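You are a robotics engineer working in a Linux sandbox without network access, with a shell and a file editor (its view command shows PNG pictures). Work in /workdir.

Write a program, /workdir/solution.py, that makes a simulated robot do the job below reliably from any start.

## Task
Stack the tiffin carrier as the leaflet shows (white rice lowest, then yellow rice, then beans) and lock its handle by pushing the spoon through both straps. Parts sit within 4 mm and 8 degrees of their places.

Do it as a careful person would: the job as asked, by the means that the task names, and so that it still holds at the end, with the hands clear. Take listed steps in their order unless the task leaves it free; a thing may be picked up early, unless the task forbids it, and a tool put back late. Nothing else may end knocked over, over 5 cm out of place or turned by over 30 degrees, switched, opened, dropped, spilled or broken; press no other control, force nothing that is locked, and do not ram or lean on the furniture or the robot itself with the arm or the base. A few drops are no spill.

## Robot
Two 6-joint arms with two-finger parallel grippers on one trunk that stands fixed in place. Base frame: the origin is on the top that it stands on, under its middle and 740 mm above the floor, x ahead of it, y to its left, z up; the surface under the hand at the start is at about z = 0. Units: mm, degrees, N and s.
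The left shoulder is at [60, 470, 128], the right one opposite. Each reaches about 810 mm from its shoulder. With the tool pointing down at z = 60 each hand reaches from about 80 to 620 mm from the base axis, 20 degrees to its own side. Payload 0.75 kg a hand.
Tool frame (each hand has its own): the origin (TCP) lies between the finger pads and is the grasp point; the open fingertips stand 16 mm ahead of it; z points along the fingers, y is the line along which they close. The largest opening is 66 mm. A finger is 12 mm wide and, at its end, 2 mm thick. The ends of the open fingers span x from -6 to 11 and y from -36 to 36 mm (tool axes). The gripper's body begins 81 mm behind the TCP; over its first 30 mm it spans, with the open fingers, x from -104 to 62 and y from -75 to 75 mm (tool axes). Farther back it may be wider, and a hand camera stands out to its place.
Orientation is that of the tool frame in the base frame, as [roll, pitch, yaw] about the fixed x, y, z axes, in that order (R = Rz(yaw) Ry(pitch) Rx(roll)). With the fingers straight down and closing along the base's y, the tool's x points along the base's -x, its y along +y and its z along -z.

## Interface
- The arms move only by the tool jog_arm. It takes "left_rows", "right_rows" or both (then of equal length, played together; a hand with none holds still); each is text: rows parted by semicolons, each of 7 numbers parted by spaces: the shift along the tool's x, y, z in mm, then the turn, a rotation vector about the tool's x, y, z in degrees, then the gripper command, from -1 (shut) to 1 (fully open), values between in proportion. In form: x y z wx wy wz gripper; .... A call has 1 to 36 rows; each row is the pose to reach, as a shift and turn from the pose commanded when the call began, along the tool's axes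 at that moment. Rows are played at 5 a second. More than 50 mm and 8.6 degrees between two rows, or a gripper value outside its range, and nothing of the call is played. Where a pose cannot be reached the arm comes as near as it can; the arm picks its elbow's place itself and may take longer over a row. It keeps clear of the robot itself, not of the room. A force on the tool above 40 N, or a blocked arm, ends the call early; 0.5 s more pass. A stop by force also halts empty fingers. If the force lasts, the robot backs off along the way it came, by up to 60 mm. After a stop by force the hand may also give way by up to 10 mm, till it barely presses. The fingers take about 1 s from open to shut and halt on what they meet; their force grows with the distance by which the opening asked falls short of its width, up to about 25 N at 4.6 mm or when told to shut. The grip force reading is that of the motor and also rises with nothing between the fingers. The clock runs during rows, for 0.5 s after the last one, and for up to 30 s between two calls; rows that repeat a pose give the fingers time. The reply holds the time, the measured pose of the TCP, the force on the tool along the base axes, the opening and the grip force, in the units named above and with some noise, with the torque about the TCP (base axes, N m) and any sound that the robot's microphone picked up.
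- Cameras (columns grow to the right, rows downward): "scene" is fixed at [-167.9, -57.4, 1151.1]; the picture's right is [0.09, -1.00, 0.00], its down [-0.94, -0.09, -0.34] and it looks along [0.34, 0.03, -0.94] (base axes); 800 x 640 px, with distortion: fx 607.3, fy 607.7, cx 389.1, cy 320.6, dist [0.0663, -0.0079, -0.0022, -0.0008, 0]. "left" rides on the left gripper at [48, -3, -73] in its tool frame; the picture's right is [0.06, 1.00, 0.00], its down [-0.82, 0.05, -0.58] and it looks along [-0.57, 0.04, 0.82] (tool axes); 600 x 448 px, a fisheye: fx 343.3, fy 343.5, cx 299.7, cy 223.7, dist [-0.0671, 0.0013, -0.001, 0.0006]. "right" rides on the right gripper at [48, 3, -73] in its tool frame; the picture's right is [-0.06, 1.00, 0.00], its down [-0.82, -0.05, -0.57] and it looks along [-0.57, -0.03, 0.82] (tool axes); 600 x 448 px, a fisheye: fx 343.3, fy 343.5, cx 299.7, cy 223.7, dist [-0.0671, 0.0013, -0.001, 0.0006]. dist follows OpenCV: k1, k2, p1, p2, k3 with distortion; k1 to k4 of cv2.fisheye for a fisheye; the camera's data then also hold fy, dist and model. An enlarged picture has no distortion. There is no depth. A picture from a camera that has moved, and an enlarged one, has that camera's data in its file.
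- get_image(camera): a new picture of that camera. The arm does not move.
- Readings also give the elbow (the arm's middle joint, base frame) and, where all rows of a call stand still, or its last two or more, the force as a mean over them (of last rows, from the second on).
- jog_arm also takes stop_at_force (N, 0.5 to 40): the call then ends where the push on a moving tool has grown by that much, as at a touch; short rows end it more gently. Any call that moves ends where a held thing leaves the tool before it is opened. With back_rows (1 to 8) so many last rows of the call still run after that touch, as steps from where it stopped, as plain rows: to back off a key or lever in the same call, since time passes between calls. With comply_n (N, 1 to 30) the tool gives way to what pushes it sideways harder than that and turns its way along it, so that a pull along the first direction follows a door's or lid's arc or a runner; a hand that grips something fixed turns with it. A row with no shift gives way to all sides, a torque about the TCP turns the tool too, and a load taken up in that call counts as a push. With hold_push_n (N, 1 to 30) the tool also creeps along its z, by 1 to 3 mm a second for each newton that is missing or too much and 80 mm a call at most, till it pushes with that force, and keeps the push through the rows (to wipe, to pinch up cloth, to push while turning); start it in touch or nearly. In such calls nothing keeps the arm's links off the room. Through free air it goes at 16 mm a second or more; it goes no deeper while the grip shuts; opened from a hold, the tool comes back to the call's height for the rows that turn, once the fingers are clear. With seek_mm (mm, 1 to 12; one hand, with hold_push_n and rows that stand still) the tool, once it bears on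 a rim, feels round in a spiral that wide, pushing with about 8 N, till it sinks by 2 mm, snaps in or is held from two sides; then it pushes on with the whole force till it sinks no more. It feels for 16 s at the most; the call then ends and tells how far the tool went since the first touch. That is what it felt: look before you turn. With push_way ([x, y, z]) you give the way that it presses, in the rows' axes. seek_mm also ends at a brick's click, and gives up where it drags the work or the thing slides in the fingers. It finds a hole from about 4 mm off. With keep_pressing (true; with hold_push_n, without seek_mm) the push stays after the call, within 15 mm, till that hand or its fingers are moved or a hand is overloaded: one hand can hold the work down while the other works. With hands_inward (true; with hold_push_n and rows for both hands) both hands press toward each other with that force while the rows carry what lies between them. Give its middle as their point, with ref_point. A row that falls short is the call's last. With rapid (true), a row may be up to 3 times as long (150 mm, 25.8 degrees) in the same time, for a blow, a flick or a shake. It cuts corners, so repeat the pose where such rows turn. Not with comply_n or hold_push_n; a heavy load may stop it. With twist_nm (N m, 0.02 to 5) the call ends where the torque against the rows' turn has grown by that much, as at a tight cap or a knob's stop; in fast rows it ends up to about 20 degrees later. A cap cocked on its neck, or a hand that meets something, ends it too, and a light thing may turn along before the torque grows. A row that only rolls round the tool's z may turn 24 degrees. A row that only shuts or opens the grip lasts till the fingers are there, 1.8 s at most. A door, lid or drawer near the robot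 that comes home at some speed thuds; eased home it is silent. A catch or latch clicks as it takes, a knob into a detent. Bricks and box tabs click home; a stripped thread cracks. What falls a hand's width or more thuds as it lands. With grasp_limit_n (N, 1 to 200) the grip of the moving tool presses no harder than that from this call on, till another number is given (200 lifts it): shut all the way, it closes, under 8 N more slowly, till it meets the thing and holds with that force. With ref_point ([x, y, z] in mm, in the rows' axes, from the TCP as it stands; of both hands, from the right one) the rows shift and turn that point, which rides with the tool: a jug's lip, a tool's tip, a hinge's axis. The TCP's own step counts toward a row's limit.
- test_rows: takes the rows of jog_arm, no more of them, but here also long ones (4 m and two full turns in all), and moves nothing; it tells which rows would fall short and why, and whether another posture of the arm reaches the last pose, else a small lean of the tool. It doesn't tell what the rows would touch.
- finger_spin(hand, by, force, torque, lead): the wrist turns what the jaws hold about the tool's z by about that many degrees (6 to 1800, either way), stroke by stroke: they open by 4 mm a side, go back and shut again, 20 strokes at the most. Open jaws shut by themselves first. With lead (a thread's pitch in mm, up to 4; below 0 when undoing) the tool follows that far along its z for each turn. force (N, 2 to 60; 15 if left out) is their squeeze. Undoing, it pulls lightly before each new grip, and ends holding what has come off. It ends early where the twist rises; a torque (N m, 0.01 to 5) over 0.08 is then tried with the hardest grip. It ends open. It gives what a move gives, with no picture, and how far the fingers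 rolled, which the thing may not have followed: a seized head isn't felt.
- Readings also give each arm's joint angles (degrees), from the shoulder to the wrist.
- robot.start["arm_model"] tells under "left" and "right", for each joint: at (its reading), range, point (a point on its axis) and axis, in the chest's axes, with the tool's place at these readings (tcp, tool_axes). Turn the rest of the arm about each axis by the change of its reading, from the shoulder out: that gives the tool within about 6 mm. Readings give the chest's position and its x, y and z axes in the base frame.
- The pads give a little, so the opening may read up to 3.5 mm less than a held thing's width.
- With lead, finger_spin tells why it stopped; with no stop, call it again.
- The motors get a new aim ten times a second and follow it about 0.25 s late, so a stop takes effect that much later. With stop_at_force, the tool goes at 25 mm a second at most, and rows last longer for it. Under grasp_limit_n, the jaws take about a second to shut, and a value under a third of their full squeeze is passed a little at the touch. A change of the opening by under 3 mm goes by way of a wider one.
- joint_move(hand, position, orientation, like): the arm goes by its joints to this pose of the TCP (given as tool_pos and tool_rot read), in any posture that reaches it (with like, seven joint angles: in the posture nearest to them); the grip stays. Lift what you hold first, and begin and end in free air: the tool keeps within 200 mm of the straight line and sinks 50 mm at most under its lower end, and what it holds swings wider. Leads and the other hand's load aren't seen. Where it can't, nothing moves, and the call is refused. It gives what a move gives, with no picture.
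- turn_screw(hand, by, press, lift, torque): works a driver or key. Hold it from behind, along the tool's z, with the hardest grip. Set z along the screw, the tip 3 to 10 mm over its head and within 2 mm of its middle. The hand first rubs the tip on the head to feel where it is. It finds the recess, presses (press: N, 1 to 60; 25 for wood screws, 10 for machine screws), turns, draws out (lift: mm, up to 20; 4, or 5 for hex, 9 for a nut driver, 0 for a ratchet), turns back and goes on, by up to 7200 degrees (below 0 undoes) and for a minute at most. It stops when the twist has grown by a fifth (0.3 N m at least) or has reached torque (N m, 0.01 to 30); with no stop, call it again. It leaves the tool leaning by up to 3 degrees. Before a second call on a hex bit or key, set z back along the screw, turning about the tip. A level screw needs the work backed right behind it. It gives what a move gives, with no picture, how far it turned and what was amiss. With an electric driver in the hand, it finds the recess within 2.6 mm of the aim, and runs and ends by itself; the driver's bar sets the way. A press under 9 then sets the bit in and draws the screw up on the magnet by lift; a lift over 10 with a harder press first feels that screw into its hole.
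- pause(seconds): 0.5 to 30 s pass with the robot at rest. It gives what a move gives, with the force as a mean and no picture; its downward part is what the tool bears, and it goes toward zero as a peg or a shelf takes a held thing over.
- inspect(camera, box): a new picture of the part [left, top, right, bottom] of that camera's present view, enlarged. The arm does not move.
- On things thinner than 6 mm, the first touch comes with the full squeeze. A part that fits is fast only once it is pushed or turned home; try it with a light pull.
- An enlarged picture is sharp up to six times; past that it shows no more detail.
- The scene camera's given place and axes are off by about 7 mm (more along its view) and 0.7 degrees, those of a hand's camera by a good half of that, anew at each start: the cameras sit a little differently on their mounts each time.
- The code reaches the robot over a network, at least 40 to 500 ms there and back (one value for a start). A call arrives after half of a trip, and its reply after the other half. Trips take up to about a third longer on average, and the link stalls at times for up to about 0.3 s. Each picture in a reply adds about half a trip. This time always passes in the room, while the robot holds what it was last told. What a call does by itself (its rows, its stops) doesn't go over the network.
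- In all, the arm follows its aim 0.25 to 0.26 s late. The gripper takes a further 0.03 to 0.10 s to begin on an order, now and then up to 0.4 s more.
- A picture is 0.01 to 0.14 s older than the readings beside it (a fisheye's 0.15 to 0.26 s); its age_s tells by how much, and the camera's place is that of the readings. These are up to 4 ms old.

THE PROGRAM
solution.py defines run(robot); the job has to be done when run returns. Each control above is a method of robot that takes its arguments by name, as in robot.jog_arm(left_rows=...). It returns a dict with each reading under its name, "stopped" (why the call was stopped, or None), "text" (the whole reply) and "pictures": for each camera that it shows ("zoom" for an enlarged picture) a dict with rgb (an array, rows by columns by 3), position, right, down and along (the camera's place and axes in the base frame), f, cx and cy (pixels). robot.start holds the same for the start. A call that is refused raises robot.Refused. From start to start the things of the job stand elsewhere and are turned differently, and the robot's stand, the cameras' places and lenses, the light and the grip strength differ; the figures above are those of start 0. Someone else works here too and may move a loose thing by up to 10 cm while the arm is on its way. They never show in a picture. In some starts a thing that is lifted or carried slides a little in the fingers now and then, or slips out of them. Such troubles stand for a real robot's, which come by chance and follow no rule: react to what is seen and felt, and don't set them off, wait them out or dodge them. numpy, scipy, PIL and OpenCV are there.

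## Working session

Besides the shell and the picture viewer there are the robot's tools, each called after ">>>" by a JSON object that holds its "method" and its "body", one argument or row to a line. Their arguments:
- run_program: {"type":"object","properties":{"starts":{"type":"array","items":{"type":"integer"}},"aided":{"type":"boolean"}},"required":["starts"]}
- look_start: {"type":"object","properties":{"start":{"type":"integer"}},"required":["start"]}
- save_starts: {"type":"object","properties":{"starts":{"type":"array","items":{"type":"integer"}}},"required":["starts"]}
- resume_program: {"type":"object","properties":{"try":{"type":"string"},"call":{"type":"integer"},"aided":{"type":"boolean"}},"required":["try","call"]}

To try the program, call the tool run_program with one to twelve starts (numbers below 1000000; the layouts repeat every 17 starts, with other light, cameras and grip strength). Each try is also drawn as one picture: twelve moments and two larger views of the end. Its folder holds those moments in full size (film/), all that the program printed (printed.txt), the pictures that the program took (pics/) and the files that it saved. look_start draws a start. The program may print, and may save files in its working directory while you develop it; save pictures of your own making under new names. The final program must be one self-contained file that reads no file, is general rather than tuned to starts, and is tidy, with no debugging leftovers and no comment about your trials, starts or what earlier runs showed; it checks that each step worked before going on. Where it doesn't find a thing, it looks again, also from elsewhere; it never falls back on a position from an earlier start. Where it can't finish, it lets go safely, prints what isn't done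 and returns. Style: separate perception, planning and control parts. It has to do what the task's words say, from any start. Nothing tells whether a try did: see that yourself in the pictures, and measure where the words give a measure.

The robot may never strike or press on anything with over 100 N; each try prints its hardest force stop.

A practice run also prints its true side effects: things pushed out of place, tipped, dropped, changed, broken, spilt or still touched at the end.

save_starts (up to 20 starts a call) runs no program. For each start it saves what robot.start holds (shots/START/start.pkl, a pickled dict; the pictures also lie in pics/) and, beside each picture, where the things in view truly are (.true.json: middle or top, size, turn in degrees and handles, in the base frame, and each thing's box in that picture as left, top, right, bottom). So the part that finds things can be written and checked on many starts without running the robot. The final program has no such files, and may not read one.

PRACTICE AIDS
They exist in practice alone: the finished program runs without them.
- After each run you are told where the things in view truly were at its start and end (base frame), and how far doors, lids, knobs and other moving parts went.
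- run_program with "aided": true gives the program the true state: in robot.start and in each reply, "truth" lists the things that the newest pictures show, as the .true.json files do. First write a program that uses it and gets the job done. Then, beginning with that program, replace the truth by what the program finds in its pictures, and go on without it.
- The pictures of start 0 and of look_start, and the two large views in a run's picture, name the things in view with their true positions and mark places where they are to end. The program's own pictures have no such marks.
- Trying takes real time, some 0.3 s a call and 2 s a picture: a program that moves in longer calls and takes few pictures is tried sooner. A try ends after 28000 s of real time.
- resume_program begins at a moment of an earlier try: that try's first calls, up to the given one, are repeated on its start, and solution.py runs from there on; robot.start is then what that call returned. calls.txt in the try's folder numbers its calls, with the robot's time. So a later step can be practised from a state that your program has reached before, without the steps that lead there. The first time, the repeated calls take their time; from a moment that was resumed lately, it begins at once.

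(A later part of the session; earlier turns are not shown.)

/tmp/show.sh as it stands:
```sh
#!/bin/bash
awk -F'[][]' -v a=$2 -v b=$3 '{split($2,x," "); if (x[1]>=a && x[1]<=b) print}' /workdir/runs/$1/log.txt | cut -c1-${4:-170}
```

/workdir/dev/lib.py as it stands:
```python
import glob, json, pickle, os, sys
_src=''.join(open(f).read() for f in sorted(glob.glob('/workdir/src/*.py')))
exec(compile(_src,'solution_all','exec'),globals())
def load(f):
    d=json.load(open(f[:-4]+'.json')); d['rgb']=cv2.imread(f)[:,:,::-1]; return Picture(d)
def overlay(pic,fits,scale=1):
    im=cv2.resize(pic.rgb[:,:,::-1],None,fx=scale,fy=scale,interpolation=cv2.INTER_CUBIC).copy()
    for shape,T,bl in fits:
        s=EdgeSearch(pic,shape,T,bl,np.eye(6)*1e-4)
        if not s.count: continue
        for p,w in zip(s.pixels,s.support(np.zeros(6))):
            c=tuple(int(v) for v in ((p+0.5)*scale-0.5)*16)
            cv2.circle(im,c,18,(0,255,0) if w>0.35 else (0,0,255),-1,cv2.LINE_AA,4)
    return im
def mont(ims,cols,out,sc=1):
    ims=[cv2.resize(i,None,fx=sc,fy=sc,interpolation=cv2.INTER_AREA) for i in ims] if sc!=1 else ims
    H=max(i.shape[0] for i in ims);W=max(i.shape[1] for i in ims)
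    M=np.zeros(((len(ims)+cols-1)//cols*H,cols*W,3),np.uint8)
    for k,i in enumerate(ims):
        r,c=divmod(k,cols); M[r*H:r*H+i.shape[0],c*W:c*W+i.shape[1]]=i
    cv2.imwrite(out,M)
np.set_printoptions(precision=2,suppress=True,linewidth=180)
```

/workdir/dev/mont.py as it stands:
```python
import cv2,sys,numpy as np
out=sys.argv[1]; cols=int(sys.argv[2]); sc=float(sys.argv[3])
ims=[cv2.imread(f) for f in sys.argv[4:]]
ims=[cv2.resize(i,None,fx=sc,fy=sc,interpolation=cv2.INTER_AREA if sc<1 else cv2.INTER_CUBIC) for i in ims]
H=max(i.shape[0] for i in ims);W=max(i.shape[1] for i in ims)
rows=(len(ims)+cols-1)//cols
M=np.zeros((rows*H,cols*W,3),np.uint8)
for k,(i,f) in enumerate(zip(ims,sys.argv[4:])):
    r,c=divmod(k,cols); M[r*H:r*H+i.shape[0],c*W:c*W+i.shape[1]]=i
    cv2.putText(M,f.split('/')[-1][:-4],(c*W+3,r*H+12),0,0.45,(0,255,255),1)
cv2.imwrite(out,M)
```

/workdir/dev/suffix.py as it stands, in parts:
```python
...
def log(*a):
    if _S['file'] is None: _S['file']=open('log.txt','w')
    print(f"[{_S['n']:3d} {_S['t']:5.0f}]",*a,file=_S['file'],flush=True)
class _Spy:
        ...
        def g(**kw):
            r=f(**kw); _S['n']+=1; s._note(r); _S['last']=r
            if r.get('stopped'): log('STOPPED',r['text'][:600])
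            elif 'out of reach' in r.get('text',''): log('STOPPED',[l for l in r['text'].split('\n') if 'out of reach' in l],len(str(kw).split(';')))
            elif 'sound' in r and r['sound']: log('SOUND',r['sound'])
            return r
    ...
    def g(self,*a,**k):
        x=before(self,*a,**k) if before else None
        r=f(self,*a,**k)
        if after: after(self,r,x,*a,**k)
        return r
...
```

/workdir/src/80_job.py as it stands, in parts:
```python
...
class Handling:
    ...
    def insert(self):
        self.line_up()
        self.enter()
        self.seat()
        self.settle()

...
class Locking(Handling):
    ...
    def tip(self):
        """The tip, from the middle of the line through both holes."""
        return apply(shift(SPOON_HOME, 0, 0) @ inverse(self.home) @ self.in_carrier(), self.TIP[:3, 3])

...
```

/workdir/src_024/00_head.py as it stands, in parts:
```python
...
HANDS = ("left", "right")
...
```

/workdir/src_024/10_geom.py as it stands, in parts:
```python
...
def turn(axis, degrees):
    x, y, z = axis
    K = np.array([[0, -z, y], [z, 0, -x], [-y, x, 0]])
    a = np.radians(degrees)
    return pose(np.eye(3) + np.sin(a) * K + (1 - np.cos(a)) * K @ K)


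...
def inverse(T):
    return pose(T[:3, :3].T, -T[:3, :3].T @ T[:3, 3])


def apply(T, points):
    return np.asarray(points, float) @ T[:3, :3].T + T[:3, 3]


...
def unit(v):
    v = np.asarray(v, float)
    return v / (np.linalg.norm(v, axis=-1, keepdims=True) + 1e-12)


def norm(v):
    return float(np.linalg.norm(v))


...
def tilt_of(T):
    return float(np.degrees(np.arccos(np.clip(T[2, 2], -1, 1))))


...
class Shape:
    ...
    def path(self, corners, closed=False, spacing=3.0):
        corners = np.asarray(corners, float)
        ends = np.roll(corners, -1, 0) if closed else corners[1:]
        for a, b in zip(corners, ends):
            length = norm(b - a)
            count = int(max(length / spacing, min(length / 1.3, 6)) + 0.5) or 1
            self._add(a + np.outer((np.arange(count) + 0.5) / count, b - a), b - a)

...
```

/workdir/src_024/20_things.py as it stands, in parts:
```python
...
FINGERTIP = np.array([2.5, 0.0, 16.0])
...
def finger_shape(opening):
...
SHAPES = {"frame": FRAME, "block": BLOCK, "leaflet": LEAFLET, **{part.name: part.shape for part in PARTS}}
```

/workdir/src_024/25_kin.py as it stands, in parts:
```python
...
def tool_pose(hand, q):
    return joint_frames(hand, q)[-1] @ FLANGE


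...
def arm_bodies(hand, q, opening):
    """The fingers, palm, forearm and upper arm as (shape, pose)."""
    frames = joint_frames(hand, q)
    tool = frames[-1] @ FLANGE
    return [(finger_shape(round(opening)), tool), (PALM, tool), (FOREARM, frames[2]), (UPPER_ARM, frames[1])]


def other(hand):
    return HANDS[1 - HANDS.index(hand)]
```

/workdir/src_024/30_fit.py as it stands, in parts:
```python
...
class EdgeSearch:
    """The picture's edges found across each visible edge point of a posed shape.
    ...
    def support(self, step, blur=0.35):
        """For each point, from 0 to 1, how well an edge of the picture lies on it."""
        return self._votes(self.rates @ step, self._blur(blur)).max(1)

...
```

```bash
cd /workdir/runs/025_start214; grep -n "identify\|== plan\|TROUBLE\|in_place" log.txt | cut -c1-170; grep "beans" log.txt | grep -v wide | cut -c1-190 | head -50
```

```text
6:[  8    12] == identify yellow rice [245. 425.]  yellow rice: n350 0.82 0.82 0.64 0.64
7:[  9    12] == identify frame [185.  75.]  lid: n228 0.27 white rice: n389 0.24 0.24 0.24 0.24 frame: n571 0.65 0.65 0.47 0.47
10:[ 12    22] == identify handle [335. 270.]  handle: n399 0.76
11:[ 13    22] == identify beans [505.   5.]  beans: n125 0.90 0.88 0.84 0.77
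15:[ 17    29] == identify lid [315. -65.]  lid: n229 0.85 white rice: n392 0.20 0.20 0.19 0.19
19:[ 21    35] == identify white rice [ 185. -120.]  white rice: n435 0.72 0.72 0.72 0.62
28:[ 30    53] == identify spoon [ 310. -310.]  spoon: n261 0.89
41:[ 38    63] == plan white rice left cost 2.3 tilt 0 at [-10.6  50.   41. ] last True [208.6  60.3   2.8]
63:[ 53   109] == TROUBLE the left arm finds no free way
153:[ 86   183] == TROUBLE the left arm was stopped: stopped in row 8 (left hand): the held thing left the tool; the commanded pose is now the measured one
159:[ 90   189] == identify white rice [213.8  61.6]  white rice: n290 0.59 0.58 0.58 0.58
167:[ 92   189] == in_place white rice False
168:[ 92   189] == TROUBLE the left arm finds no free way
169:[ 92   189] == TROUBLE the left arm finds no free way
170:[ 92   189] == TROUBLE the left arm finds no free way
171:[ 92   189] == TROUBLE the left arm finds no free way
172:[ 92   189] == TROUBLE the right arm finds no free way
173:[ 92   189] == TROUBLE the right arm finds no free way
174:[ 92   189] == TROUBLE the right arm finds no free way
175:[ 92   189] == TROUBLE the right arm finds no free way
176:[ 92   189] == TROUBLE the left arm finds no free way
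177:[ 92   189] == TROUBLE the left arm finds no free way
178:[ 92   189] == TROUBLE the left arm finds no free way
179:[ 92   189] == TROUBLE the left arm finds no free way
180:[ 92   189] == TROUBLE the left arm finds no free way
181:[ 92   189] == TROUBLE the left arm finds no free way
182:[ 92   189] == TROUBLE the left arm finds no free way
183:[ 92   189] == TROUBLE the left arm finds no free way
184:[ 92   189] == TROUBLE the left arm finds no free way
185:[ 92   189] == TROUBLE the left arm finds no free way
186:[ 92   189] == TROUBLE the left arm finds no free way
187:[ 92   189] == TROUBLE the left arm finds no free way
188:[ 92   189] == TROUBLE the left arm finds no free way
189:[ 92   189] == TROUBLE the left arm finds no free way
190:[ 92   189] == TROUBLE the left arm finds no free way
191:[ 92   189] == TROUBLE the left arm finds no free way
192:[ 92   189] == TROUBLE the left arm finds no free way
193:[ 92   189] == TROUBLE the left arm finds no free way
194:[ 92   189] == TROUBLE the right arm finds no free way
195:[ 92   189] == TROUBLE the right arm finds no free way
196:[ 92   189] == TROUBLE the left arm finds no free way
197:[ 92   189] == TROUBLE the left arm finds no free way
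198:[ 92   189] == TROUBLE the left arm finds no free way
199:[ 92   189] == TROUBLE the right arm finds no free way
200:[ 92   189] == TROUBLE the right arm finds no free way
201:[ 92   189] == plan white rice left cost 0.7 tilt 0 at [ 5.3 50.8 41. ] last True [210.1  59.8   2.7]
319:[151   313] == in_place white rice True
321:[152   318] == plan yellow rice left cost 0.3 tilt 0 at [ 5.3 50.8 33. ] last True [212.   61.6  56.7]
364:[170   364] == TROUBLE the left arm was stopped: stopped in row 16 (left hand): the held thing left the tool; the commanded pose is now the measured one
376:[179   387] == identify yellow rice [185. 215.]  yellow rice: n410 0.84 0.84 0.67 0.67
378:[180   387] == plan yellow rice left cost 0.3 tilt 0 at [-5.3 50.8 33. ] last True [212.1  61.8  56.7]
507:[225   461] == in_place yellow rice True
509:[226   465] == plan beans left cost 2.3 tilt 16 at [10.6 50.  26. ] last True [212.3  62.3 102.6]
634:[266   531] == in_place beans True
636:[267   534] == plan lid right cost 4.2 tilt 16 at [ 0.6  0.  13.9] last True [212.8  65.1 140.1]
688:[296   593] == TROUBLE injected
694:[300   599] == identify lid [213.4  64.1]  lid: n220 0.85 0.84 0.84 0.51
707:[303   599] == in_place lid False
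708:[303   599] == plan lid left cost 4.2 tilt 0 at [ 0.   0.  13.8] last True [214.1  64.1 140.1]
843:[355   696] == in_place lid True
845:[356   699] == TROUBLE faults are through
[ 13    22] == identify beans [505.   5.]  beans: n125 0.90 0.88 0.84 0.77
[ 38    63] == found {'yellow rice': [256.7, 403.7, 0.2, 3.7], 'frame': [208.6, 60.3, -0.2, 104.8], 'handle': [341.8, 271.4, -0.1, 139.9], 'beans': [520.1, 3.8, -0.0, 2.2], 'lid': [344.4, -1
[226   465] == plan beans left cost 2.3 tilt 16 at [10.6 50.  26. ] last True [212.3  62.3 102.6]
[226   465] == pick beans
[229   477]    fit l beans       q0.66 n278 d[ 1.   0.8 -0.4  0.1 -0.   0.2] sd[5.4 5.3 5.9 0.8 0.8 2.7]
[231   480]    fit l beans       q0.61 n270 d[-1.1  1.1 -1.9  0.2  0.4 -0. ] sd[2.4 2.3 3.  0.5 0.5 1.9]
[231   480] == close_on beans
[233   482]    fit l beans       q0.63 n258 d[ 0.9 -0.9  1.4 -0.1 -0.2  0. ] sd[2.1 2.  2.7 0.4 0.4 1.6]
[235   484]    fit l beans       q0.62 n259 d[-0.   0.1 -0.1  0.  -0.  -0. ] sd[1.1 1.2 1.9 0.3 0.3 1.5]
[238   489]    fit l beans       q0.54 n239 d[-1.   1.3 -0.4  0.2  0.   0. ] sd[1.5 1.4 2.  1.5 1.6 2.1]
[238   489] == insert beans
[238   489] == line_up beans
[238   489] == post_watcher beans
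[241   496]    fit l beans       q0.54 n239 d[-0.   0.1 -0.1  0.1  0.  -0. ] sd[0.5 0.4 0.5 0.4 0.6 1.7]
[243   502]    fit l beans       q0.54 n239 d[ 0.   0.1  0.1  0.1 -0.  -0.1] sd[0.4 0.3 0.4 0.3 0.6 1.5]
[245   508]    fit l beans       q0.56 n238 d[-0.   0.  -0.   0.1 -0.   0. ] sd[0.4 0.3 0.4 0.3 0.5 1.1]
[246   508] == steer beans
[247   508]    fit r beans       q0.56 n298 d[ 0.9 -0.4  0.  -0.1 -0.1  0.1] sd[3.5 4.5 4.4 0.8 1.1 1.3]
[248   508]    fit l beans       q0.55 n238 d[-0.   0.  -0.   0.1  0.   0. ] sd[0.4 0.2 0.3 0.2 0.4 0.7]
[248   508]   WATCH beans est c[ -0.1  -0.6 226.4] rpy[ 0.4 -0.7  0.3] z205.4 true c[ -0.3  -1.  226. ] yaw-39 tilt1 F[212.3  61.9][213.0, 68.0]t0
[250   512]    fit r beans       q0.59 n302 d[ 0.4 -0.1  0.1 -0.1 -0.2  0.2] sd[1.3 1.1 1.4 0.3 0.5 0.7]
[250   512]   WATCH beans est c[  0.4  -0.1 216.6] rpy[ 0.2 -0.6  0.4] z195.6 true c[  0.   0. 216.] yaw-39 tilt1 F[212.3  61.9][213.0, 68.0]t0
[251   515] == steer beans
[252   515]    fit r beans       q0.60 n324 d[-0.1 -0.1  0.2  0.   0.1 -0. ] sd[1.7 1.7 2.1 0.4 0.6 0.6]
[253   515]    fit l beans       q0.57 n238 d[-0.1  0.1 -0.1  0.1  0.1  0. ] sd[0.4 0.2 0.4 0.2 0.3 0.5]
[253   515]   WATCH beans est c[  0.2  -0.1 185.3] rpy[ 0.2  0.4 -0.1] z164.3 true c[  0.   0. 185.] yaw-39 tilt0 F[212.2  61.9][213.0, 68.0]t0
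[255   519]    fit r beans       q0.63 n318 d[ 0.5 -0.3  0.1 -0.  -0.1  0.4] sd[1.5 1.6 1.8 0.4 0.6 0.6]
[256   519]    fit l beans       q0.60 n229 d[-0.1  0.1 -0.1  0.1  0.1  0. ] sd[0.3 0.2 0.3 0.2 0.3 0.4]
[256   519]   WATCH beans est c[ -0.3   1.3 166.9] rpy[-0.2 -0.   0.1] z145.9 true c[ -0.6   1.3 166. ] yaw-39 tilt0 F[212.3  61.9][213.0, 68.0]t0
[256   519] == seat beans
[257   522] == steer beans
[258   522]    fit r beans       q0.68 n295 d[ 0.1 -0.   0.1  0.1 -0.1  0. ] sd[1.9 1.9 2.3 0.4 0.6 0.5]
[259   522]    fit l beans       q0.61 n217 d[-0.1 -0.1 -0.1  0.   0.   0. ] sd[0.3 0.2 0.3 0.2 0.3 0.3]
[259   522]   WATCH beans est c[  0.3   0.5 132.8] rpy[ 0.2 -0.3 -0.2] z111.8 true c[  0.   0. 132.] yaw-40 tilt0 F[212.3  61.9][213.0, 68.0]t0
[261   526]    fit r beans       q0.64 n261 d[ 0.8 -1.   0.5 -0.3  0.6  0.4] sd[1.5 1.5 1.7 0.3 0.5 0.4]
[262   526]    fit l beans       q0.51 n205 d[-0.1 -0.1  0.3 -0.1  0.1 -0. ] sd[0.3 0.2 0.3 0.2 0.3 0.3]
[262   526]   WATCH beans est c[ -0.1   2.1 124.4] rpy[-0.  -0.2 -1. ] z103.4 true c[  1.3   0.6 124. ] yaw-39 tilt0 F[213.   63.7][213.0, 68.0]t0
[262   526] == release beans 24.0
[265   531]    fit r beans       q0.67 n308 d[ 0.2 -0.3  1.1  0.1  0.3  0.7] sd[1.1 1.1 1.7 1.5 1.5 1.5]
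[266   531]    fit l beans       q0.59 n220 d[-1.5  0.4 -0.9 -0.2 -0.3  0. ] sd[0.6 0.9 1.  0.4 0.3 0.6]
[266   531]   WATCH beans est c[ -0.5   2.3 124.6] rpy[-0.3 -0.2 -0.1] z103.6 true c[  1.6   1.6 124. ] yaw-39 tilt0 F[213.5  65.3][213.0, 68.0]t0
[266   531] == in_place beans True
[280   566]    fit l beans       q0.62 n328 d[-2.1  1.5 -0.2  0.1  0.2 -0.1] sd[0.6 0.9 0.7 0.5 0.5 0.6]
[287   577]    fit l beans       q0.58 n322 d[-0.9  0.6  0.   0.1  0.2  0. ] sd[0.4 0.6 0.5 0.3 0.2 0.5]
[288   577]    fit l beans       q0.64 n291 d[-0.3  0.4  0.1  0.   0.1 -0. ] sd[0.4 0.5 0.3 0.2 0.2 0.5]
[289   577]    fit r beans       q0.59 n 82 d[-0.5  0.5  0.1 -0.1 -0.1 -0.2] sd[0.4 0.6 0.4 0.2 0.2 0.8]
[301   599]    fit l beans       q0.59 n208 d[-0.3  0.3  0.1  0.   0.  -0.1] sd[0.4 0.5 0.4 0.2 0.2 0.5]
[302   599]    fit r beans       q0.65 n146 d[-0.2  0.5  0.4  0.1  0.   0. ] sd[0.4 0.6 0.4 0.3 0.3 0.5]
[303   599] == beans_show False
[317   640]    fit r beans       q0.46 n181 d[ 0.3  0.6  0.4  0.   0.1 -0.1] sd[1.2 0.7 0.7 0.4 0.3 0.4]
```

View /workdir/runs/025_start214/film.png

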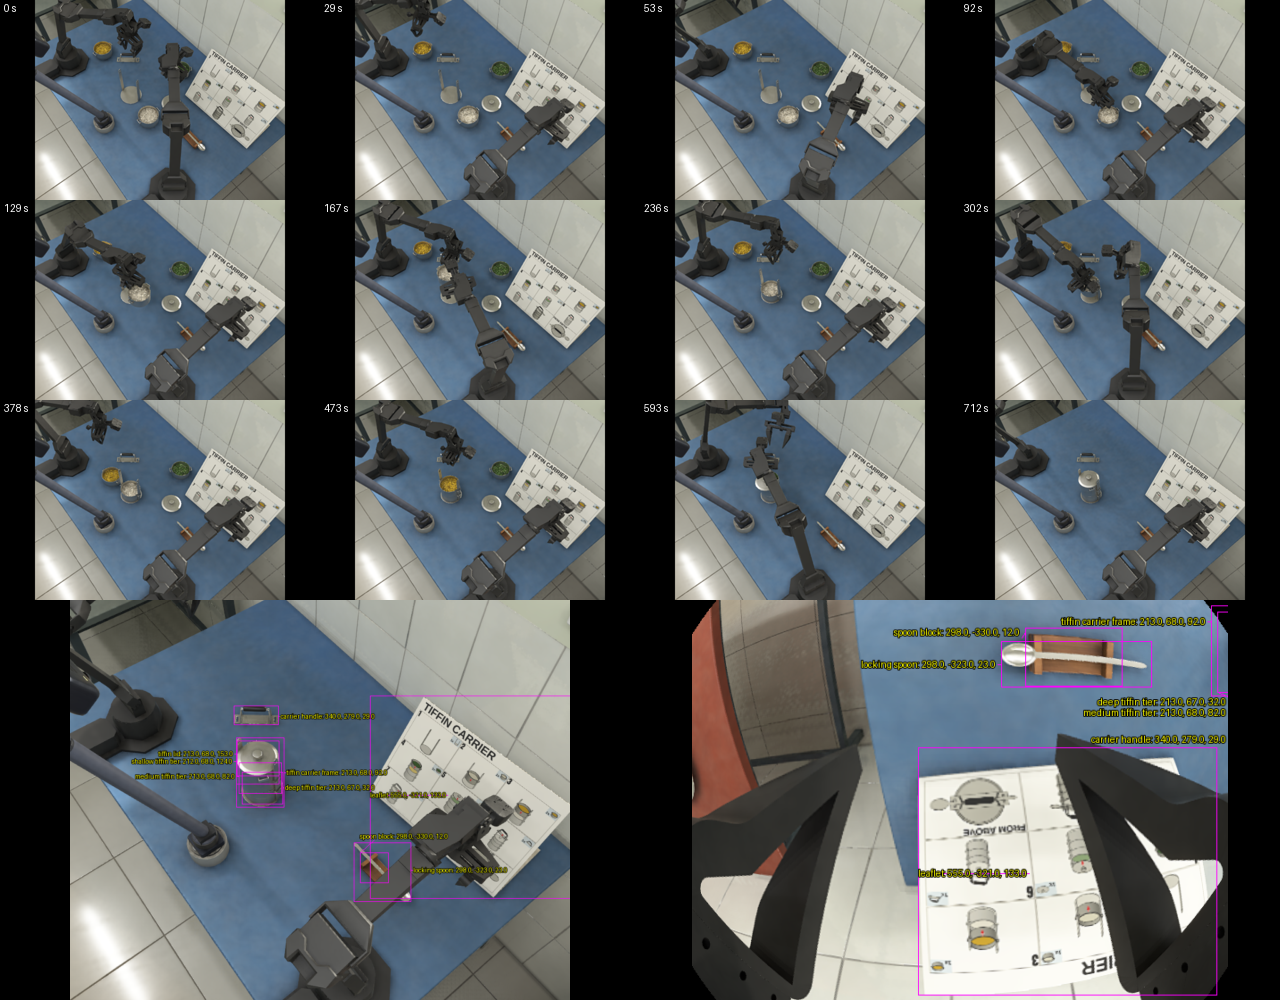

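```bash
cd /workdir/dev; cat > /tmp/tloops.py <<'E'
import sys; sys.path.insert(0,'/workdir/dev')
from lib import *
out=[]
for d in sys.argv[2:]:
    try: fits,_=pickle.load(open(d+'/log.pkl','rb'))
    except Exception: continue
    ns=[int(l.split()[0]) for l in open(d+'/calls.txt') if 'inspect' in l]
    m=dict(zip(ns,sorted(glob.glob(d+'/pics/*_zoom.png')))); last=None
    for f in fits:
        if f['name'] not in ('white rice','yellow rice','beans') or f['q']<0.42 or f['count']<40 or f['n'] not in m: continue
        if last!=f['n']: pic=load(m[f['n']]); last=f['n']
        back=inverse(f['cam']); h=f['hand']; name=f['name']
        bl=[(SHAPES[n],back@T,0.6) for n,T in f['poses'].items() if n not in(name,'leaflet','block')]
        bl+=[(s,back@T,3.0) for s,T in arm_bodies(other(h),f['joints'][other(h)],f['opening'][other(h)])]
        bl.append((finger_shape(round(f['opening'][h])),back@tool_pose(h,f['joints'][h]),1.5))
        r=[]
        for a in (0,40):
            s=EdgeSearch(pic,SHAPES[name],f['T']@turn(Z,a),bl,np.eye(6)*1e-4)
            if not s.count: r+=[0,0,0]; continue
            w=s.support(np.zeros(6)); k=np.hypot(*s.points[:,:2].T)>53
            r+=[w.mean(),k.sum(),w[k].mean() if k.any() else 0]
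        hold=f['holder'].get(name); kind='own' if hold==h else 'watch' if hold in HANDS else 'stack' if hold else 'near' if norm(f['T'][:3,3])<260 else 'far'
        out.append((os.path.basename(d),f['n'],name,kind,*r))
pickle.dump(out,open(sys.argv[1],'wb'))
E
python3 /tmp/tloops.py /tmp/l1.pkl ../runs/024_* & python3 /tmp/tloops.py /tmp/l2.pkl ../runs/025_* ../runs/021_start10*; wait
python3 - <<'E'
import pickle,numpy as np
np.set_printoptions(precision=2,suppress=True,linewidth=200)
R=pickle.load(open('/tmp/l1.pkl','rb'))+pickle.load(open('/tmp/l2.pkl','rb'))
bad=[r for r in R if r[0]=='025_start214' and r[2]=='beans']; good=[r for r in R if r not in bad]
for kind in ('near','far','own','watch','stack'):
    A=np.array([r[4:] for r in good if r[3]==kind]); B=np.array([r[4:] for r in bad if r[3]==kind])
    k=A[:,1]>=20; w=A[:,4]>=20
    print(kind,len(A),'nloop',np.percentile(A[:,1],[0,1,5,50]),'right',np.percentile(A[k,2],[0,1,5,50]),'turned',np.percentile(A[w,5],[50,95,99,100]),'214',B[:,2].round(2) if len(B) else '')
for r in sorted([r for r in good if r[3]=='near'],key=lambda r:r[6])[:8]: print(r[:4],np.array(r[4:]))
E
cd /workdir; python3 dev/mont.py /tmp/m.png 2 1 runs/025_start214/ov_013.jpg runs/025_start214/ov_229.jpg
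```

```text
near 470 nloop [25. 27. 30. 61.] right [0.15 0.34 0.48 0.69] turned [0.03 0.1  0.15 0.18] 214 [0.01 0.01 0.01 0.01 0.05]
far 225 nloop [52.   52.24 56.2  94.  ] right [0.1  0.37 0.44 0.65] turned [0.04 0.09 0.12 0.13] 214 [0.15]
own 906 nloop [ 7.  21.  26.  62.5] right [0.01 0.11 0.18 0.7 ] turned [0.04 0.12 0.16 0.2 ] 214 [0.01 0.01 0.02 0.02 0.02 0.02 0.02 0.01 0.01]
watch 776 nloop [35. 52. 56. 64.] right [0.07 0.18 0.23 0.68] turned [0.04 0.11 0.15 0.37] 214 [0.02 0.04 0.04 0.14 0.12 0.14]
stack 1118 nloop [ 0.  0.  0. 45.] right [0.23 0.37 0.46 0.66] turned [0.05 0.15 0.2  0.26] 214 [0.07 0.04 0.06 0.01 0.15 0.01 0.08 0.08 0.07 0.07 0.07 0.07 0.07 0.08 0.07 0.06]
('024_start132', 291, 'yellow rice', 'near') [  0.6  102.     0.15   0.63  66.     0.06]
('025_start219', 274, 'white rice', 'near') [ 0.72 27.    0.23  0.58 74.    0.02]
('024_start115', 194, 'yellow rice', 'near') [ 0.75 28.    0.32  0.67 40.    0.01]
('024_start110', 131, 'yellow rice', 'near') [ 0.47 53.    0.33  0.43 52.    0.17]
('025_start220', 151, 'white rice', 'near') [ 0.61 31.    0.34  0.47 79.    0.08]
('024_start109', 148, 'yellow rice', 'near') [ 0.49 30.    0.34  0.39 51.    0.08]
('025_start215', 160, 'yellow rice', 'near') [ 0.49 54.    0.35  0.42 54.    0.01]
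('024_start115', 117, 'white rice', 'near') [ 0.52 30.    0.35  0.44 49.    0.04]
```

View /tmp/m.png

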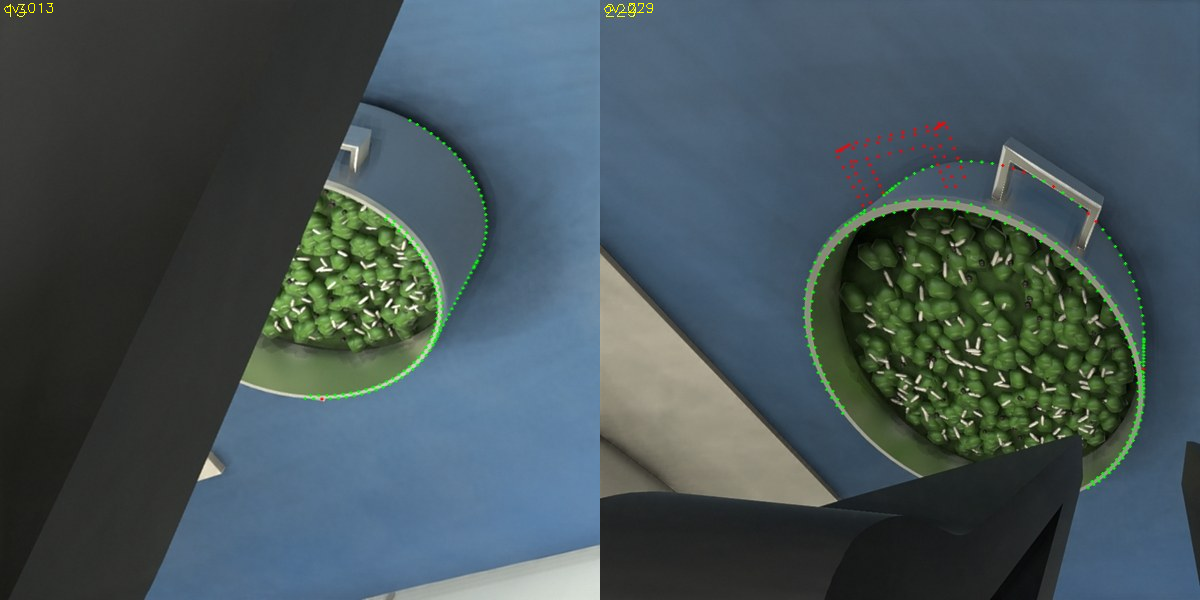

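```bash
cd /workdir; python3 - <<'E'
import pickle,numpy as np,collections,re
np.set_printoptions(precision=2,suppress=True,linewidth=200)
R=pickle.load(open('/tmp/l1.pkl','rb'))+pickle.load(open('/tmp/l2.pkl','rb'))
G=collections.defaultdict(list)
for r in R:
    if r[5]>=20: G[r[0],r[2]].append(r)
for k,v in G.items():
    low=[r for r in v if r[6]<0.3]
    if low and k!=('025_start214','beans'): print(k,len(v),' '.join(f'{r[1]}{r[3][0]}:{r[6]:.2f}' for r in low)[:230])
E
```

```text
('024_start109', 'white rice') 36 144s:0.23
('024_start115', 'yellow rice') 44 152o:0.12 155o:0.14 160o:0.17 162w:0.18 163o:0.18 165w:0.22 167w:0.24 178o:0.28
('024_start115', 'beans') 39 206o:0.22 209o:0.23 214o:0.19 216w:0.22 217o:0.19 219w:0.24 221w:0.24 222o:0.21 224w:0.23
('024_start132', 'yellow rice') 95 199o:0.05 202o:0.08 222o:0.27 225o:0.28 230o:0.14 232w:0.21 233o:0.14 235w:0.21 237w:0.22 238o:0.15 240w:0.21 242w:0.18 243o:0.17 245w:0.22 246o:0.12 248w:0.22 250w:0.20 251o:0.19 253w:0.20 254o:0.13 256w:0.21 258w:0.18 259o:0.16 
('024_start132', 'beans') 60 356o:0.23 359o:0.25 362o:0.16 364o:0.25 366w:0.19 367o:0.23 369w:0.23 371w:0.21 372o:0.20 374w:0.22 376w:0.21 378w:0.19 379o:0.13 381w:0.23 382o:0.18 384w:0.21 385o:0.19 387w:0.21 388o:0.17 390w:0.22 392w:0.21 393o:0.18 395w:0.22 
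('024_start132', 'white rice') 76 72o:0.25 118o:0.21 121o:0.19 123o:0.19 128w:0.12
('025_start204', 'yellow rice') 36 206o:0.23 209o:0.23 210o:0.23 212o:0.24 215o:0.25
('025_start205', 'white rice') 41 72o:0.20 75o:0.21
('025_start219', 'white rice') 85 165f:0.10 274n:0.23
('025_start220', 'white rice') 44 48o:0.14 51o:0.12 57o:0.14 59o:0.13 61w:0.18 62o:0.13 102o:0.18 105o:0.19 106o:0.20 108o:0.15 111o:0.14 116o:0.16 125o:0.12 128o:0.01 135o:0.03 137w:0.30 142o:0.04 147o:0.21
('021_start105', 'white rice') 45 72o:0.16 110o:0.29
('021_start105', 'yellow rice') 51 125o:0.13 128o:0.11 131o:0.22 133o:0.10 135w:0.07 136o:0.10 138w:0.08 140w:0.14 141o:0.11 143w:0.13 144o:0.10 146w:0.14 147o:0.11 149w:0.15
```

```bash
cd /workdir; python3 dev/mont.py /tmp/m.png 3 0.75 runs/024_start132/ov_{230,232,363}.jpg runs/025_start220/ov_{048,059,128}.jpg 2>&1 || ls runs/024_start132/ov_36*; /tmp/show.sh 025_start220 42 66 185; /tmp/show.sh 024_start132 224 240 185
```

```text
[ WARN:0@0.012] global loadsave.cpp:275 findDecoder imread_('runs/024_start132/ov_363.jpg'): can't open/read file: check file path/integrity
Traceback (most recent call last):
  File "/workdir/dev/mont.py", line 4, in <module>
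    ims=[cv2.resize(i,None,fx=sc,fy=sc,interpolation=cv2.INTER_AREA if sc<1 else cv2.INTER_CUBIC) for i in ims]
         ~~~~~~~~~~^^^^^^^^^^^^^^^^^^^^^^^^^^^^^^^^^^^^^^^^^^^^^^^^^^^^^^^^^^^^^^^^^^^^^^^^^^^^^^
cv2.error: OpenCV(4.12.0) /io/opencv/modules/imgproc/src/resize.cpp:4208: error: (-215:Assertion failed) !ssize.empty() in function 'resize'

runs/024_start132/ov_362.jpg
runs/024_start132/ov_364.jpg
runs/024_start132/ov_365.jpg
runs/024_start132/ov_366.jpg
runs/024_start132/ov_367.jpg
runs/024_start132/ov_369.jpg
[ 42    85]  move r  6 want[ 3.54  0.38  7.22  2.44 -8.25 -1.61] miss[-0.07  0.06 -0.15  0.    0.06  0.35] xyz[ 0.6 -0.5  0.2] sag[-0.12 -0.79 -0.21  0.47  0.11 -0.09] F[ 2. -2.  3.] w2
[ 43    85]    fit r white rice  q0.67 n219 d[ 0.5  0.3  0.3 -0.   0.2  0.1] sd[2.7 2.1 2.  0.5 0.6 0.6]
[ 43    85]    wide r white rice  q0.67 n219 d[ 0.5  0.3  0.3 -0.   0.2  0. ]
[ 43    85] == close_on white rice
[ 44    87]  move r  4 want[ 2.31  0.89  3.92  1.66 -5.04 -1.62] miss[-0.34 -0.11  0.27  0.33  0.01 -0.41] xyz[-0.6 -0.7  0.3] sag[-0.16 -0.85  0.02  0.53  0.   -0.59] F[ 1. -1.  3.] w2
[ 45    87]    fit r white rice  q0.65 n216 d[ 0.2  0.1  0.3  0.   0.1 -0. ] sd[2.3 1.7 1.8 0.4 0.6 0.5]
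[ 45    87]    wide r white rice  q0.65 n216 d[ 0.1  0.1  0.3  0.   0.1 -0.1]
[ 46    90]  jaws right 0 -> 3.4
[ 47    92]  move r  9 want[-0.   -4.98 -2.75 -0.84  6.37  4.46] miss[ 0.02  0.01  0.88 -0.08 -0.27 -0.56] xyz[-4.1  0.6 -3.4] sag[-0.16 -0.85  0.02  0.53  0.   -0.59] F[-1.  1. -7.] w3
[ 48    92]    fit r white rice  q0.47 n218 d[-3.1  5.6 -0.5 -0.6  0.9 -0.4] sd[1.3 1.5 1.7 1.6 1.6 1.5]
[ 48    92]    wide r white rice  q0.50 n220 d[-3.1  6.2 -0.1  0.   0.8 -0.7]
[ 48    92] == insert white rice
[ 48    92] == line_up white rice
[ 48    92] == post_watcher white rice
[ 49    99]  move l 19 want[-40.62  18.89  -8.51 -11.06 -27.37  33.12] miss[-0.16  0.55  0.32 -0.14  0.08  0.04] xyz[-1.  -1.2 -5.8] sag[-0.33 -0.11 -0.49 -0.13 -0.01  0.14] F[-3.  2. -
[ 50    99]    fit l frame       q0.66 n665 d[ 0.9 -0.6 -0.3  0.  -0.2  0.1] sd[8.2 8.8 8.1 1.1 0.9 1.2]
[ 50    99]    wide l frame       q0.66 n665 d[ 0.9 -0.6 -0.3  0.  -0.2  0.1]
[ 51    99]    fit r white rice  q0.47 n218 d[-0.1  0.5  0.2  0.3  0.   0.1] sd[0.5 0.7 0.6 0.7 0.8 1. ]
[ 51    99]    wide r white rice  q0.47 n222 d[-0.1  0.8  0.4  0.5 -0.1  0.1]
[ 52   106]  move r 22 want[ 20.68  17.01 -34.18 -22.42  30.4  -28.06] miss[-0.75  0.34 -0.02  0.24 -0.03 -0.16] xyz[ 1.4 -3.7 -2. ] sag[-0.32 -0.73 -0.6   0.67  0.31 -0.32] F[-8. -3. -
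[ 53   112]  move r 22 want[ 22.6    3.78 -12.81 -29.53   6.7  -44.28] miss[ 0.08  0.43 -0.24  0.19  0.1  -0.04] xyz[ 0.1  1.4 -2.1] sag[ 0.24 -1.24 -0.58  0.29  0.36 -0.15] F[ 8.  6. -
[ 54   117]  move r 22 want[ 17.35 -15.79  16.44 -20.35 -22.51 -40.62] miss[ 0.11 -0.36  0.21  0.36  0.1   0.34] xyz[-2.3  0.1  0.8] sag[ 0.09 -1.75 -0.35  0.04  0.26 -0.11] F[ 5.  6. -
[ 55   122]  move r 22 want[  2.82 -20.81   7.03   4.63 -26.32 -55.96] miss[ 0.01 -0.41  0.52  0.18  0.45 -0.32] xyz[-2.6 -2.9 -1.4] sag[-0.06 -1.42 -0.56 -0.36  0.17 -0.45] F[-0.  0. -
[ 56   125]  move r  9 want[  6.7   19.89 -24.91   0.73   4.01  -2.6 ] miss[-0.24 -0.13  0.5   0.14 -0.25  0.32] xyz[ 0.9 -1.6 -2. ] sag[-0.08 -1.03 -1.08 -0.55 -0.28 -0.13] F[-5. -8. -
[ 57   125]    fit r white rice  q0.46 n218 d[-0.   0.2 -0.   0.2 -0.   0. ] sd[0.5 0.6 0.5 0.6 0.7 0.9]
[ 57   125]    wide r white rice  q0.46 n222 d[ 0.   0.4  0.1  0.4 -0.1  0.1]
[ 58   129]  move r 10 want[  8.61  24.06 -30.12   0.17   4.7   -3.1 ] miss[ 0.1   0.86 -1.36 -0.02  0.64 -0.5 ] xyz[-0.   1.8 -1.3] sag[ 0.18 -1.23 -1.01 -0.81 -0.34 -0.27] F[-1. -5. -
[ 59   129]    fit r white rice  q0.44 n220 d[ 0.1  0.2  0.   0.2 -0.1  0. ] sd[0.4 0.6 0.4 0.6 0.6 0.7]
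[ 59   129]    wide r white rice  q0.44 n222 d[ 0.2  0.4  0.2  0.4 -0.2 -0. ]
[ 60   129]    fit l frame       q0.66 n579 d[-0.1 -0.1 -0.1 -0.  -0.  -0.1] sd[1.1 1.3 1.3 0.2 0.2 0.3]
[ 60   129]    wide l frame       q0.66 n579 d[-0.1 -0.2 -0.2 -0.  -0.  -0.1]
[ 60   129] == steer white rice
[ 61   129]    fit l frame       q0.73 n177 d[-0.1 -0.1 -0.1  0.1 -0.   0. ] sd[0.4 0.4 0.4 0.1 0.1 0.2]
[ 61   129]    fit l white rice  q0.54 n221 d[-2.5  3.8  1.4  1.2 -1.7 -1.3] sd[4.6 7.5 7.  1.1 1.5 1.3]
[ 61   129]    wide l white rice  q0.53 n220 d[-2.5  3.7  1.3  1.2 -1.7 -1.5]
[ 62   129]    fit r white rice  q0.44 n221 d[0.1 0.  0.  0.1 0.  0. ] sd[0.4 0.5 0.4 0.4 0.5 0.7]
[ 62   129]    wide r white rice  q0.44 n222 d[0.  0.1 0.1 0.3 0.1 0.1]
[ 62   129]    fit r frame       q0.00 n  0 d[0. 0. 0. 0. 0. 0.] sd[2.1 2.  0.7 0.4 0.5 0.8]
[ 62   129]    wide r frame       q0.00 n  0 d[0. 0. 0. 0. 0. 0.]
[ 62   129]   WATCH white rice est c[  0.1   4.4 233.2] rpy[ 1.1 -1.3 -1. ] z204.2 true c[  0.6  -4.1 232. ] yaw-10 tilt2 F[405.3  -0. ][401.0, -5.0]t0
[ 62   129] == FAULT ('askew', 'white rice', 215, 32, 0)
[ 63   133]  move r  6 want[ 3.32  0.08  1.04 -1.98  1.2   1.57] miss[-0.04 -1.22  3.51 -0.23 -1.9   1.09] xyz[ 0.1 -1.2 -6.5] sag[ 0.   -2.67  1.46 -0.78 -1.36  0.6 ] F[ 0.  2. -2.] w3
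[ 64   136]  move r 10 want[  0.04  -2.3   14.93  -1.85 -10.49   7.47] miss[-0.02  0.58 -1.45  0.15  0.37 -0.57] xyz[1.1 2.8 2.6] sag[ 0.04 -1.43 -2.05 -0.58  0.52 -0.57] F[ 5. 14. -1.]
[ 65   139]  move r 11 want[ 0.02  0.53 11.5  -3.2  -9.36  7.87] miss[-0.07 -0.75  0.16 -0.05  0.03  0.04] xyz[ 0.5 -1.   6.8] sag[ 0.07 -1.96 -0.59 -0.77  0.1  -0.17] F[ 2.  1. -1.] w3
[ 66   143]  move r 12 want[ 0.07  4.32  5.75 -3.88 -7.3   7.2 ] miss[ 0.04  0.22 -0.08 -0.44 -0.04 -0.17] xyz[ 0.6  0.4 -1. ] sag[ 0.14 -1.18 -0.75 -0.76  0.03 -0.35] F[ 0.  2. -1.] w3
[224   452]    fit r frame       q0.56 n569 d[-1.6 -0.1 -1.6  0.1  0.  -0.4] sd[6.7 7.6 6.8 0.9 0.7 1. ]
[224   452]    wide r frame       q0.57 n569 d[-1.6 -0.1 -1.5  0.1  0.  -0.4]
[224   452]    fit r white rice  q0.51 n334 d[ 0.2 -0.4  0.1 -0.  -0.1  0.2] sd[0.6 0.6 0.6 0.3 0.3 0.3]
[224   452]    wide r white rice  q0.51 n336 d[ 0.2 -0.4  0.  -0.1 -0.2  0.5]
[225   452]    fit l yellow rice q0.62 n203 d[ 0.   0.3 -0.2  0.2  0.1  0.1] sd[0.4 0.5 0.4 0.5 0.4 1.1]
[225   452]    wide l yellow rice q0.63 n202 d[-0.   0.3 -0.2  0.2  0.1  0.2]
[226   458]  move l 19 want[  0.   -19.15 -20.33  -9.4   37.16  16.5 ] miss[-0.25 -0.24  0.17 -0.16  0.16 -0.12] xyz[-2.6 -1.7  0.7] sag[-0.06 -2.   -0.85  0.12 -0.28  0.42] F[ 2. -1. -
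[227   461]  move l  9 want[-9.82  9.51 -7.2   0.37 -2.21 -0.12] miss[ 0.01 -0.62  0.25  0.05 -0.6   0.15] xyz[-0.4  0.4  5.9] sag[ 0.08 -1.76 -0.98  0.2  -0.37  0.52] F[ 0.  1. -2.] w2
[228   461]    fit l yellow rice q0.19 n197 d[ 0.1 -0.3  0.  -0.1  0.   0. ] sd[0.4 0.4 0.4 0.4 0.4 1. ]
[228   461]    wide l yellow rice q0.61 n204 d[-3.1 -4.6 -4.2 -3.3  2.6 -0.4]
[229   464]  move l 11 want[-11.78  22.96 -31.81  -1.53  13.49   3.43] miss[-0.02 -0.77  5.1  -0.12 -2.25 -0.21] xyz[  0.8  -2.5 -20.3] sag[ 0.02 -1.07 -1.22  0.23  0.25  0.38] F[ 6. -8
[230   464]    fit l yellow rice q0.53 n205 d[-0.1  0.  -0.   0.   0.1  0.1] sd[0.4 0.5 0.5 0.5 0.4 1.4]
[230   464]    wide l yellow rice q0.53 n205 d[-0.2  0.1 -0.   0.   0.1  0.1]
[231   464]    fit r frame       q0.53 n434 d[-0.  -0.  -0.  -0.  -0.2 -0.1] sd[1.1 1.6 1.9 0.3 0.2 0.2]
[231   464]    wide r frame       q0.53 n435 d[-0.2  0.   0.3 -0.1 -0.2 -0.1]
[231   464]    fit r white rice  q0.57 n334 d[ 0.2 -0.2  0.2 -0.  -0.1  0.1] sd[0.6 0.4 0.6 0.2 0.2 0.2]
[231   464]    wide r white rice  q0.57 n336 d[ 0.3 -0.3  0.1 -0.  -0.2  0.4]
[231   464] == steer yellow rice
[232   464]    fit r white rice  q0.00 n  0 d[0. 0. 0. 0. 0. 0.] sd[0.5 0.4 0.5 0.2 0.2 0.2]
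[232   464]    wide r white rice  q0.00 n  0 d[0. 0. 0. 0. 0. 0.]
[232   464]    fit r frame       q0.70 n166 d[ 0.1  0.   0.  -0.   0.  -0. ] sd[0.5 0.4 0.5 0.1 0.1 0.2]
[232   464]    fit r yellow rice q0.58 n271 d[-0.3  1.7  1.  -0.1  0.3  0.6] sd[4.5 4.8 6.2 0.9 1.  1.5]
[232   464]    wide r yellow rice q0.58 n271 d[-0.2  1.7  1.  -0.1  0.3  1. ]
[233   464]    fit l yellow rice q0.53 n207 d[-0.1  0.1  0.   0.1  0.   0. ] sd[0.3 0.4 0.4 0.3 0.3 0.7]
[233   464]    wide l yellow rice q0.52 n210 d[-0.1  0.1  0.   0.1  0.   0.2]
[233   464]    fit l frame       q0.63 n235 d[-1.  -0.4  0.7 -0.2  0.2  0.2] sd[1.7 1.3 1.1 0.3 0.3 0.6]
[233   464]    wide l frame       q0.63 n237 d[-1.  -0.4  0.6 -0.3  0.1  0.6]
[233   464]    fit l white rice  q0.57 n263 d[ 0.1  0.1  0.4  0.   0.1 -0. ] sd[0.4 0.4 0.8 0.2 0.2 0.4]
[233   464]    wide l white rice  q0.57 n263 d[ 0.   0.2  0.5  0.1  0.1 -0. ]
[233   464]   WATCH yellow rice est c[  0.8   3.1 207.7] rpy[ 1.  -1.5  0.1] z182.7  F[500.8  25.6]
[234   468]  move l  3 want[ 0.    0.   -1.73  0.48  0.    0.  ] miss[ 0.02 -0.97  2.09 -0.06 -0.88  0.04] xyz[-0.5  0.7 -1.4] sag[ 0.01 -0.83 -5.08  0.37  2.05  0.43] F[ 6. -6. -1.] w2
[235   468]    fit r white rice  q0.00 n  0 d[0. 0. 0. 0. 0. 0.] sd[0.9 1.3 0.8 0.2 0.2 0.3]
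[235   468]    wide r white rice  q0.00 n  0 d[0. 0. 0. 0. 0. 0.]
[235   468]    fit r frame       q0.70 n186 d[ 0.1  0.  -0.  -0.  -0.  -0. ] sd[0.9 1.3 0.8 0.2 0.2 0.2]
[235   468]    fit r yellow rice q0.55 n266 d[-0.4  0.2  0.  -0.1  0.2 -0.1] sd[1.2 1.1 2.3 0.5 0.4 0.6]
[235   468]    wide r yellow rice q0.55 n263 d[-0.4  0.2  0.  -0.1  0.2  0.4]
[235   468]   WATCH yellow rice est c[  0.5   1.2 217.9] rpy[-0.2 -0.3 -0. ] z192.9  F[500.8  25.6]
[236   471]  move l  9 want[  0.22  -6.45  19.26   0.41 -12.55  -3.44] miss[-0.03  2.63 -6.91  0.18  3.52  0.63] xyz[ 3.9 -3.3 12.2] sag[-0.01  0.14 -7.17  0.43  2.93  0.39] F[ 11. -15.
[236   471] == steer yellow rice
[237   471]    fit r white rice  q0.44 n 34 d[-0.2 -0.2 -0.1 -0.   0.  -0. ] sd[1.  1.2 1.  0.2 0.2 0.3]
[237   471]    wide r white rice  q0.44 n 34 d[-0.3 -0.3  0.   0.   0.   0.1]
[237   471]    fit r frame       q0.66 n138 d[ 0.2 -0.2  0.1 -0.1  0.1 -0.1] sd[1.  1.2 1.  0.2 0.2 0.2]
[237   471]    wide r frame       q0.68 n135 d[ 0.7 -0.3 -0.1 -0.1  0.  -0. ]
[237   471]    fit r yellow rice q0.58 n262 d[ 0.1 -0.1 -0.1  0.1  0.   0. ] sd[2.6 2.7 3.7 0.6 0.6 0.7]
[237   471]    wide r yellow rice q0.58 n263 d[ 0.1 -0.  -0.1  0.2  0.   0.5]
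[238   471]    fit l yellow rice q0.56 n207 d[ 0.   0.1 -0.1  0.1 -0.1  0. ] sd[0.3 0.4 0.4 0.3 0.3 0.4]
[238   471]    wide l yellow rice q0.55 n210 d[ 0.   0.1 -0.1  0.2 -0.1  0.1]
[238   471]    fit l frame       q0.64 n256 d[-0.8  0.   0.3  0.   0.1  0.1] sd[1.9 1.4 1.9 0.3 0.4 0.4]
[238   471]    wide l frame       q0.64 n256 d[-0.9 -0.   0.6 -0.   0.   0.5]
[238   471]    fit l white rice  q0.60 n252 d[ 0.   0.1 -0.   0.1  0.1  0. ] sd[0.5 0.4 0.7 0.2 0.2 0.3]
[238   471]    wide l white rice  q0.60 n254 d[-0.   0.2 -0.   0.1  0.1 -0. ]
[238   471]   WATCH yellow rice est c[ -3.3  -3.8 194.2] rpy[-0.4  0.6  0.4] z169.2  F[500.8  25.5]
[239   473]  move l  3 want[ 0.    0.    1.62 -0.39  0.43 -0.31] miss[ 0.06 -0.31  0.43 -0.19 -0.11 -0.  ] xyz[-0.5  0.7  0.5] sag[-0.01 -2.23 -0.64  0.35 -0.32 -0.17] F[ 4. -8. -2.] w2
[240   473]    fit r white rice  q0.47 n 41 d[-0.3 -0.2 -0.2 -0.   0.  -0. ] sd[1.1 1.2 0.9 0.2 0.2 0.3]
[240   473]    wide r white rice  q0.47 n 41 d[-0.6 -0.2 -0.   0.   0.1  0.1]
[240   473]    fit r frame       q0.66 n142 d[ 0.1  0.   0.   0.   0.1 -0. ] sd[0.7 0.5 0.6 0.2 0.1 0.2]
[240   473]    wide r frame       q0.67 n141 d[ 0.9 -0.  -0.1  0.  -0.  -0. ]
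[240   473]    fit r yellow rice q0.60 n261 d[-0.5  0.5  0.2 -0.   0.  -0.1] sd[1.4 1.3 2.4 0.5 0.4 0.5]
[240   473]    wide r yellow rice q0.60 n261 d[-0.5  0.5  0.2 -0.   0.  -0.1]
[240   473]   WATCH yellow rice est c[  0.5   0.9 182.8] rpy[ 1.2 -0.8  0.6] z157.8  F[500.8  25.6]
```

```bash
cd /workdir/dev; cat > /tmp/tlean.py <<'E'
import sys; sys.path.insert(0,'/workdir/dev')
from lib import *
import collections
rows=[]
for d in sorted(glob.glob('/workdir/runs/01[6-9]_*')+glob.glob('/workdir/runs/02*')):
    try: fits,_=pickle.load(open(d+'/log.pkl','rb'))
    except Exception: continue
    prev=None
    for f in fits:
        n=f['name']
        if n not in ('white rice','yellow rice','beans'): continue
        h=f['hand']
        if f['holder'].get(n)==h and prev is not None and prev['name']==n and prev['hand']==h and n not in prev['holder'] and f['q']>0.42:
            def rel(g): return inverse(tool_pose(h,g['joints'][h]))@g['cam']@g['T']
            A,B=rel(prev),rel(f)   # part in tool
            grip=inverse(A); tip=apply(grip,FINGERTIP); zt=grip[:3,2]
            fw=unit(grip[:3,0]*[1,1,0])  # camera side, horizontal
            lean=np.degrees(np.arctan2(zt@fw,-zt[2]))
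            top=dict(zip(('white rice','yellow rice','beans'),(58,50,42)))[n]
            g2=inverse(B); tip2=apply(g2,FINGERTIP); fw2=unit(g2[:3,0]*[1,1,0])
            rows.append((lean,tip@fw,tip2@fw2,top-tip[2],top-tip2[2],f['opening'][h],tilt_of(inverse(A)@B)))
        prev=f
R=np.array(rows); print(len(R))
for lo in range(-44,44,8):
    k=(R[:,0]>lo)&(R[:,0]<=lo+8)
    if k.any(): print(lo+4,k.sum(),'before',R[k,1].mean().round(1),'after',np.median(R[k,2]).round(1),'sd',R[k,2].std().round(1),'depth',np.median(R[k,3:5],0),'w',np.median(R[k,5]),'tilt',np.median(R[k,6]).round(1))
E
python3 /tmp/tlean.py
```

```text
320
-40 13 before 0.1 after -6.4 sd 1.1 depth [13.33 12.59] w 2.8 tilt 0.6
-32 2 before 0.9 after -5.1 sd 1.4 depth [10.32 10.1 ] w 2.8 tilt 1.9
-24 12 before -0.3 after -3.8 sd 1.1 depth [12.03 12.5 ] w 2.1 tilt 0.8
-16 6 before 0.2 after -2.6 sd 0.9 depth [13.99 13.82] w 2.7 tilt 0.7
-8 14 before -0.5 after 0.6 sd 1.4 depth [14.8  15.14] w 2.3 tilt 0.6
0 255 before -0.0 after -1.0 sd 1.0 depth [14.88 14.7 ] w 2.5 tilt 0.5
24 3 before -0.2 after 2.0 sd 0.1 depth [10.05  9.39] w 2.9 tilt 0.4
32 8 before -0.8 after 4.0 sd 1.0 depth [13.52 10.72] w 3.0 tilt 0.9
40 7 before -0.2 after 5.7 sd 1.4 depth [13.51  9.74] w 3.6 tilt 1.4
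```

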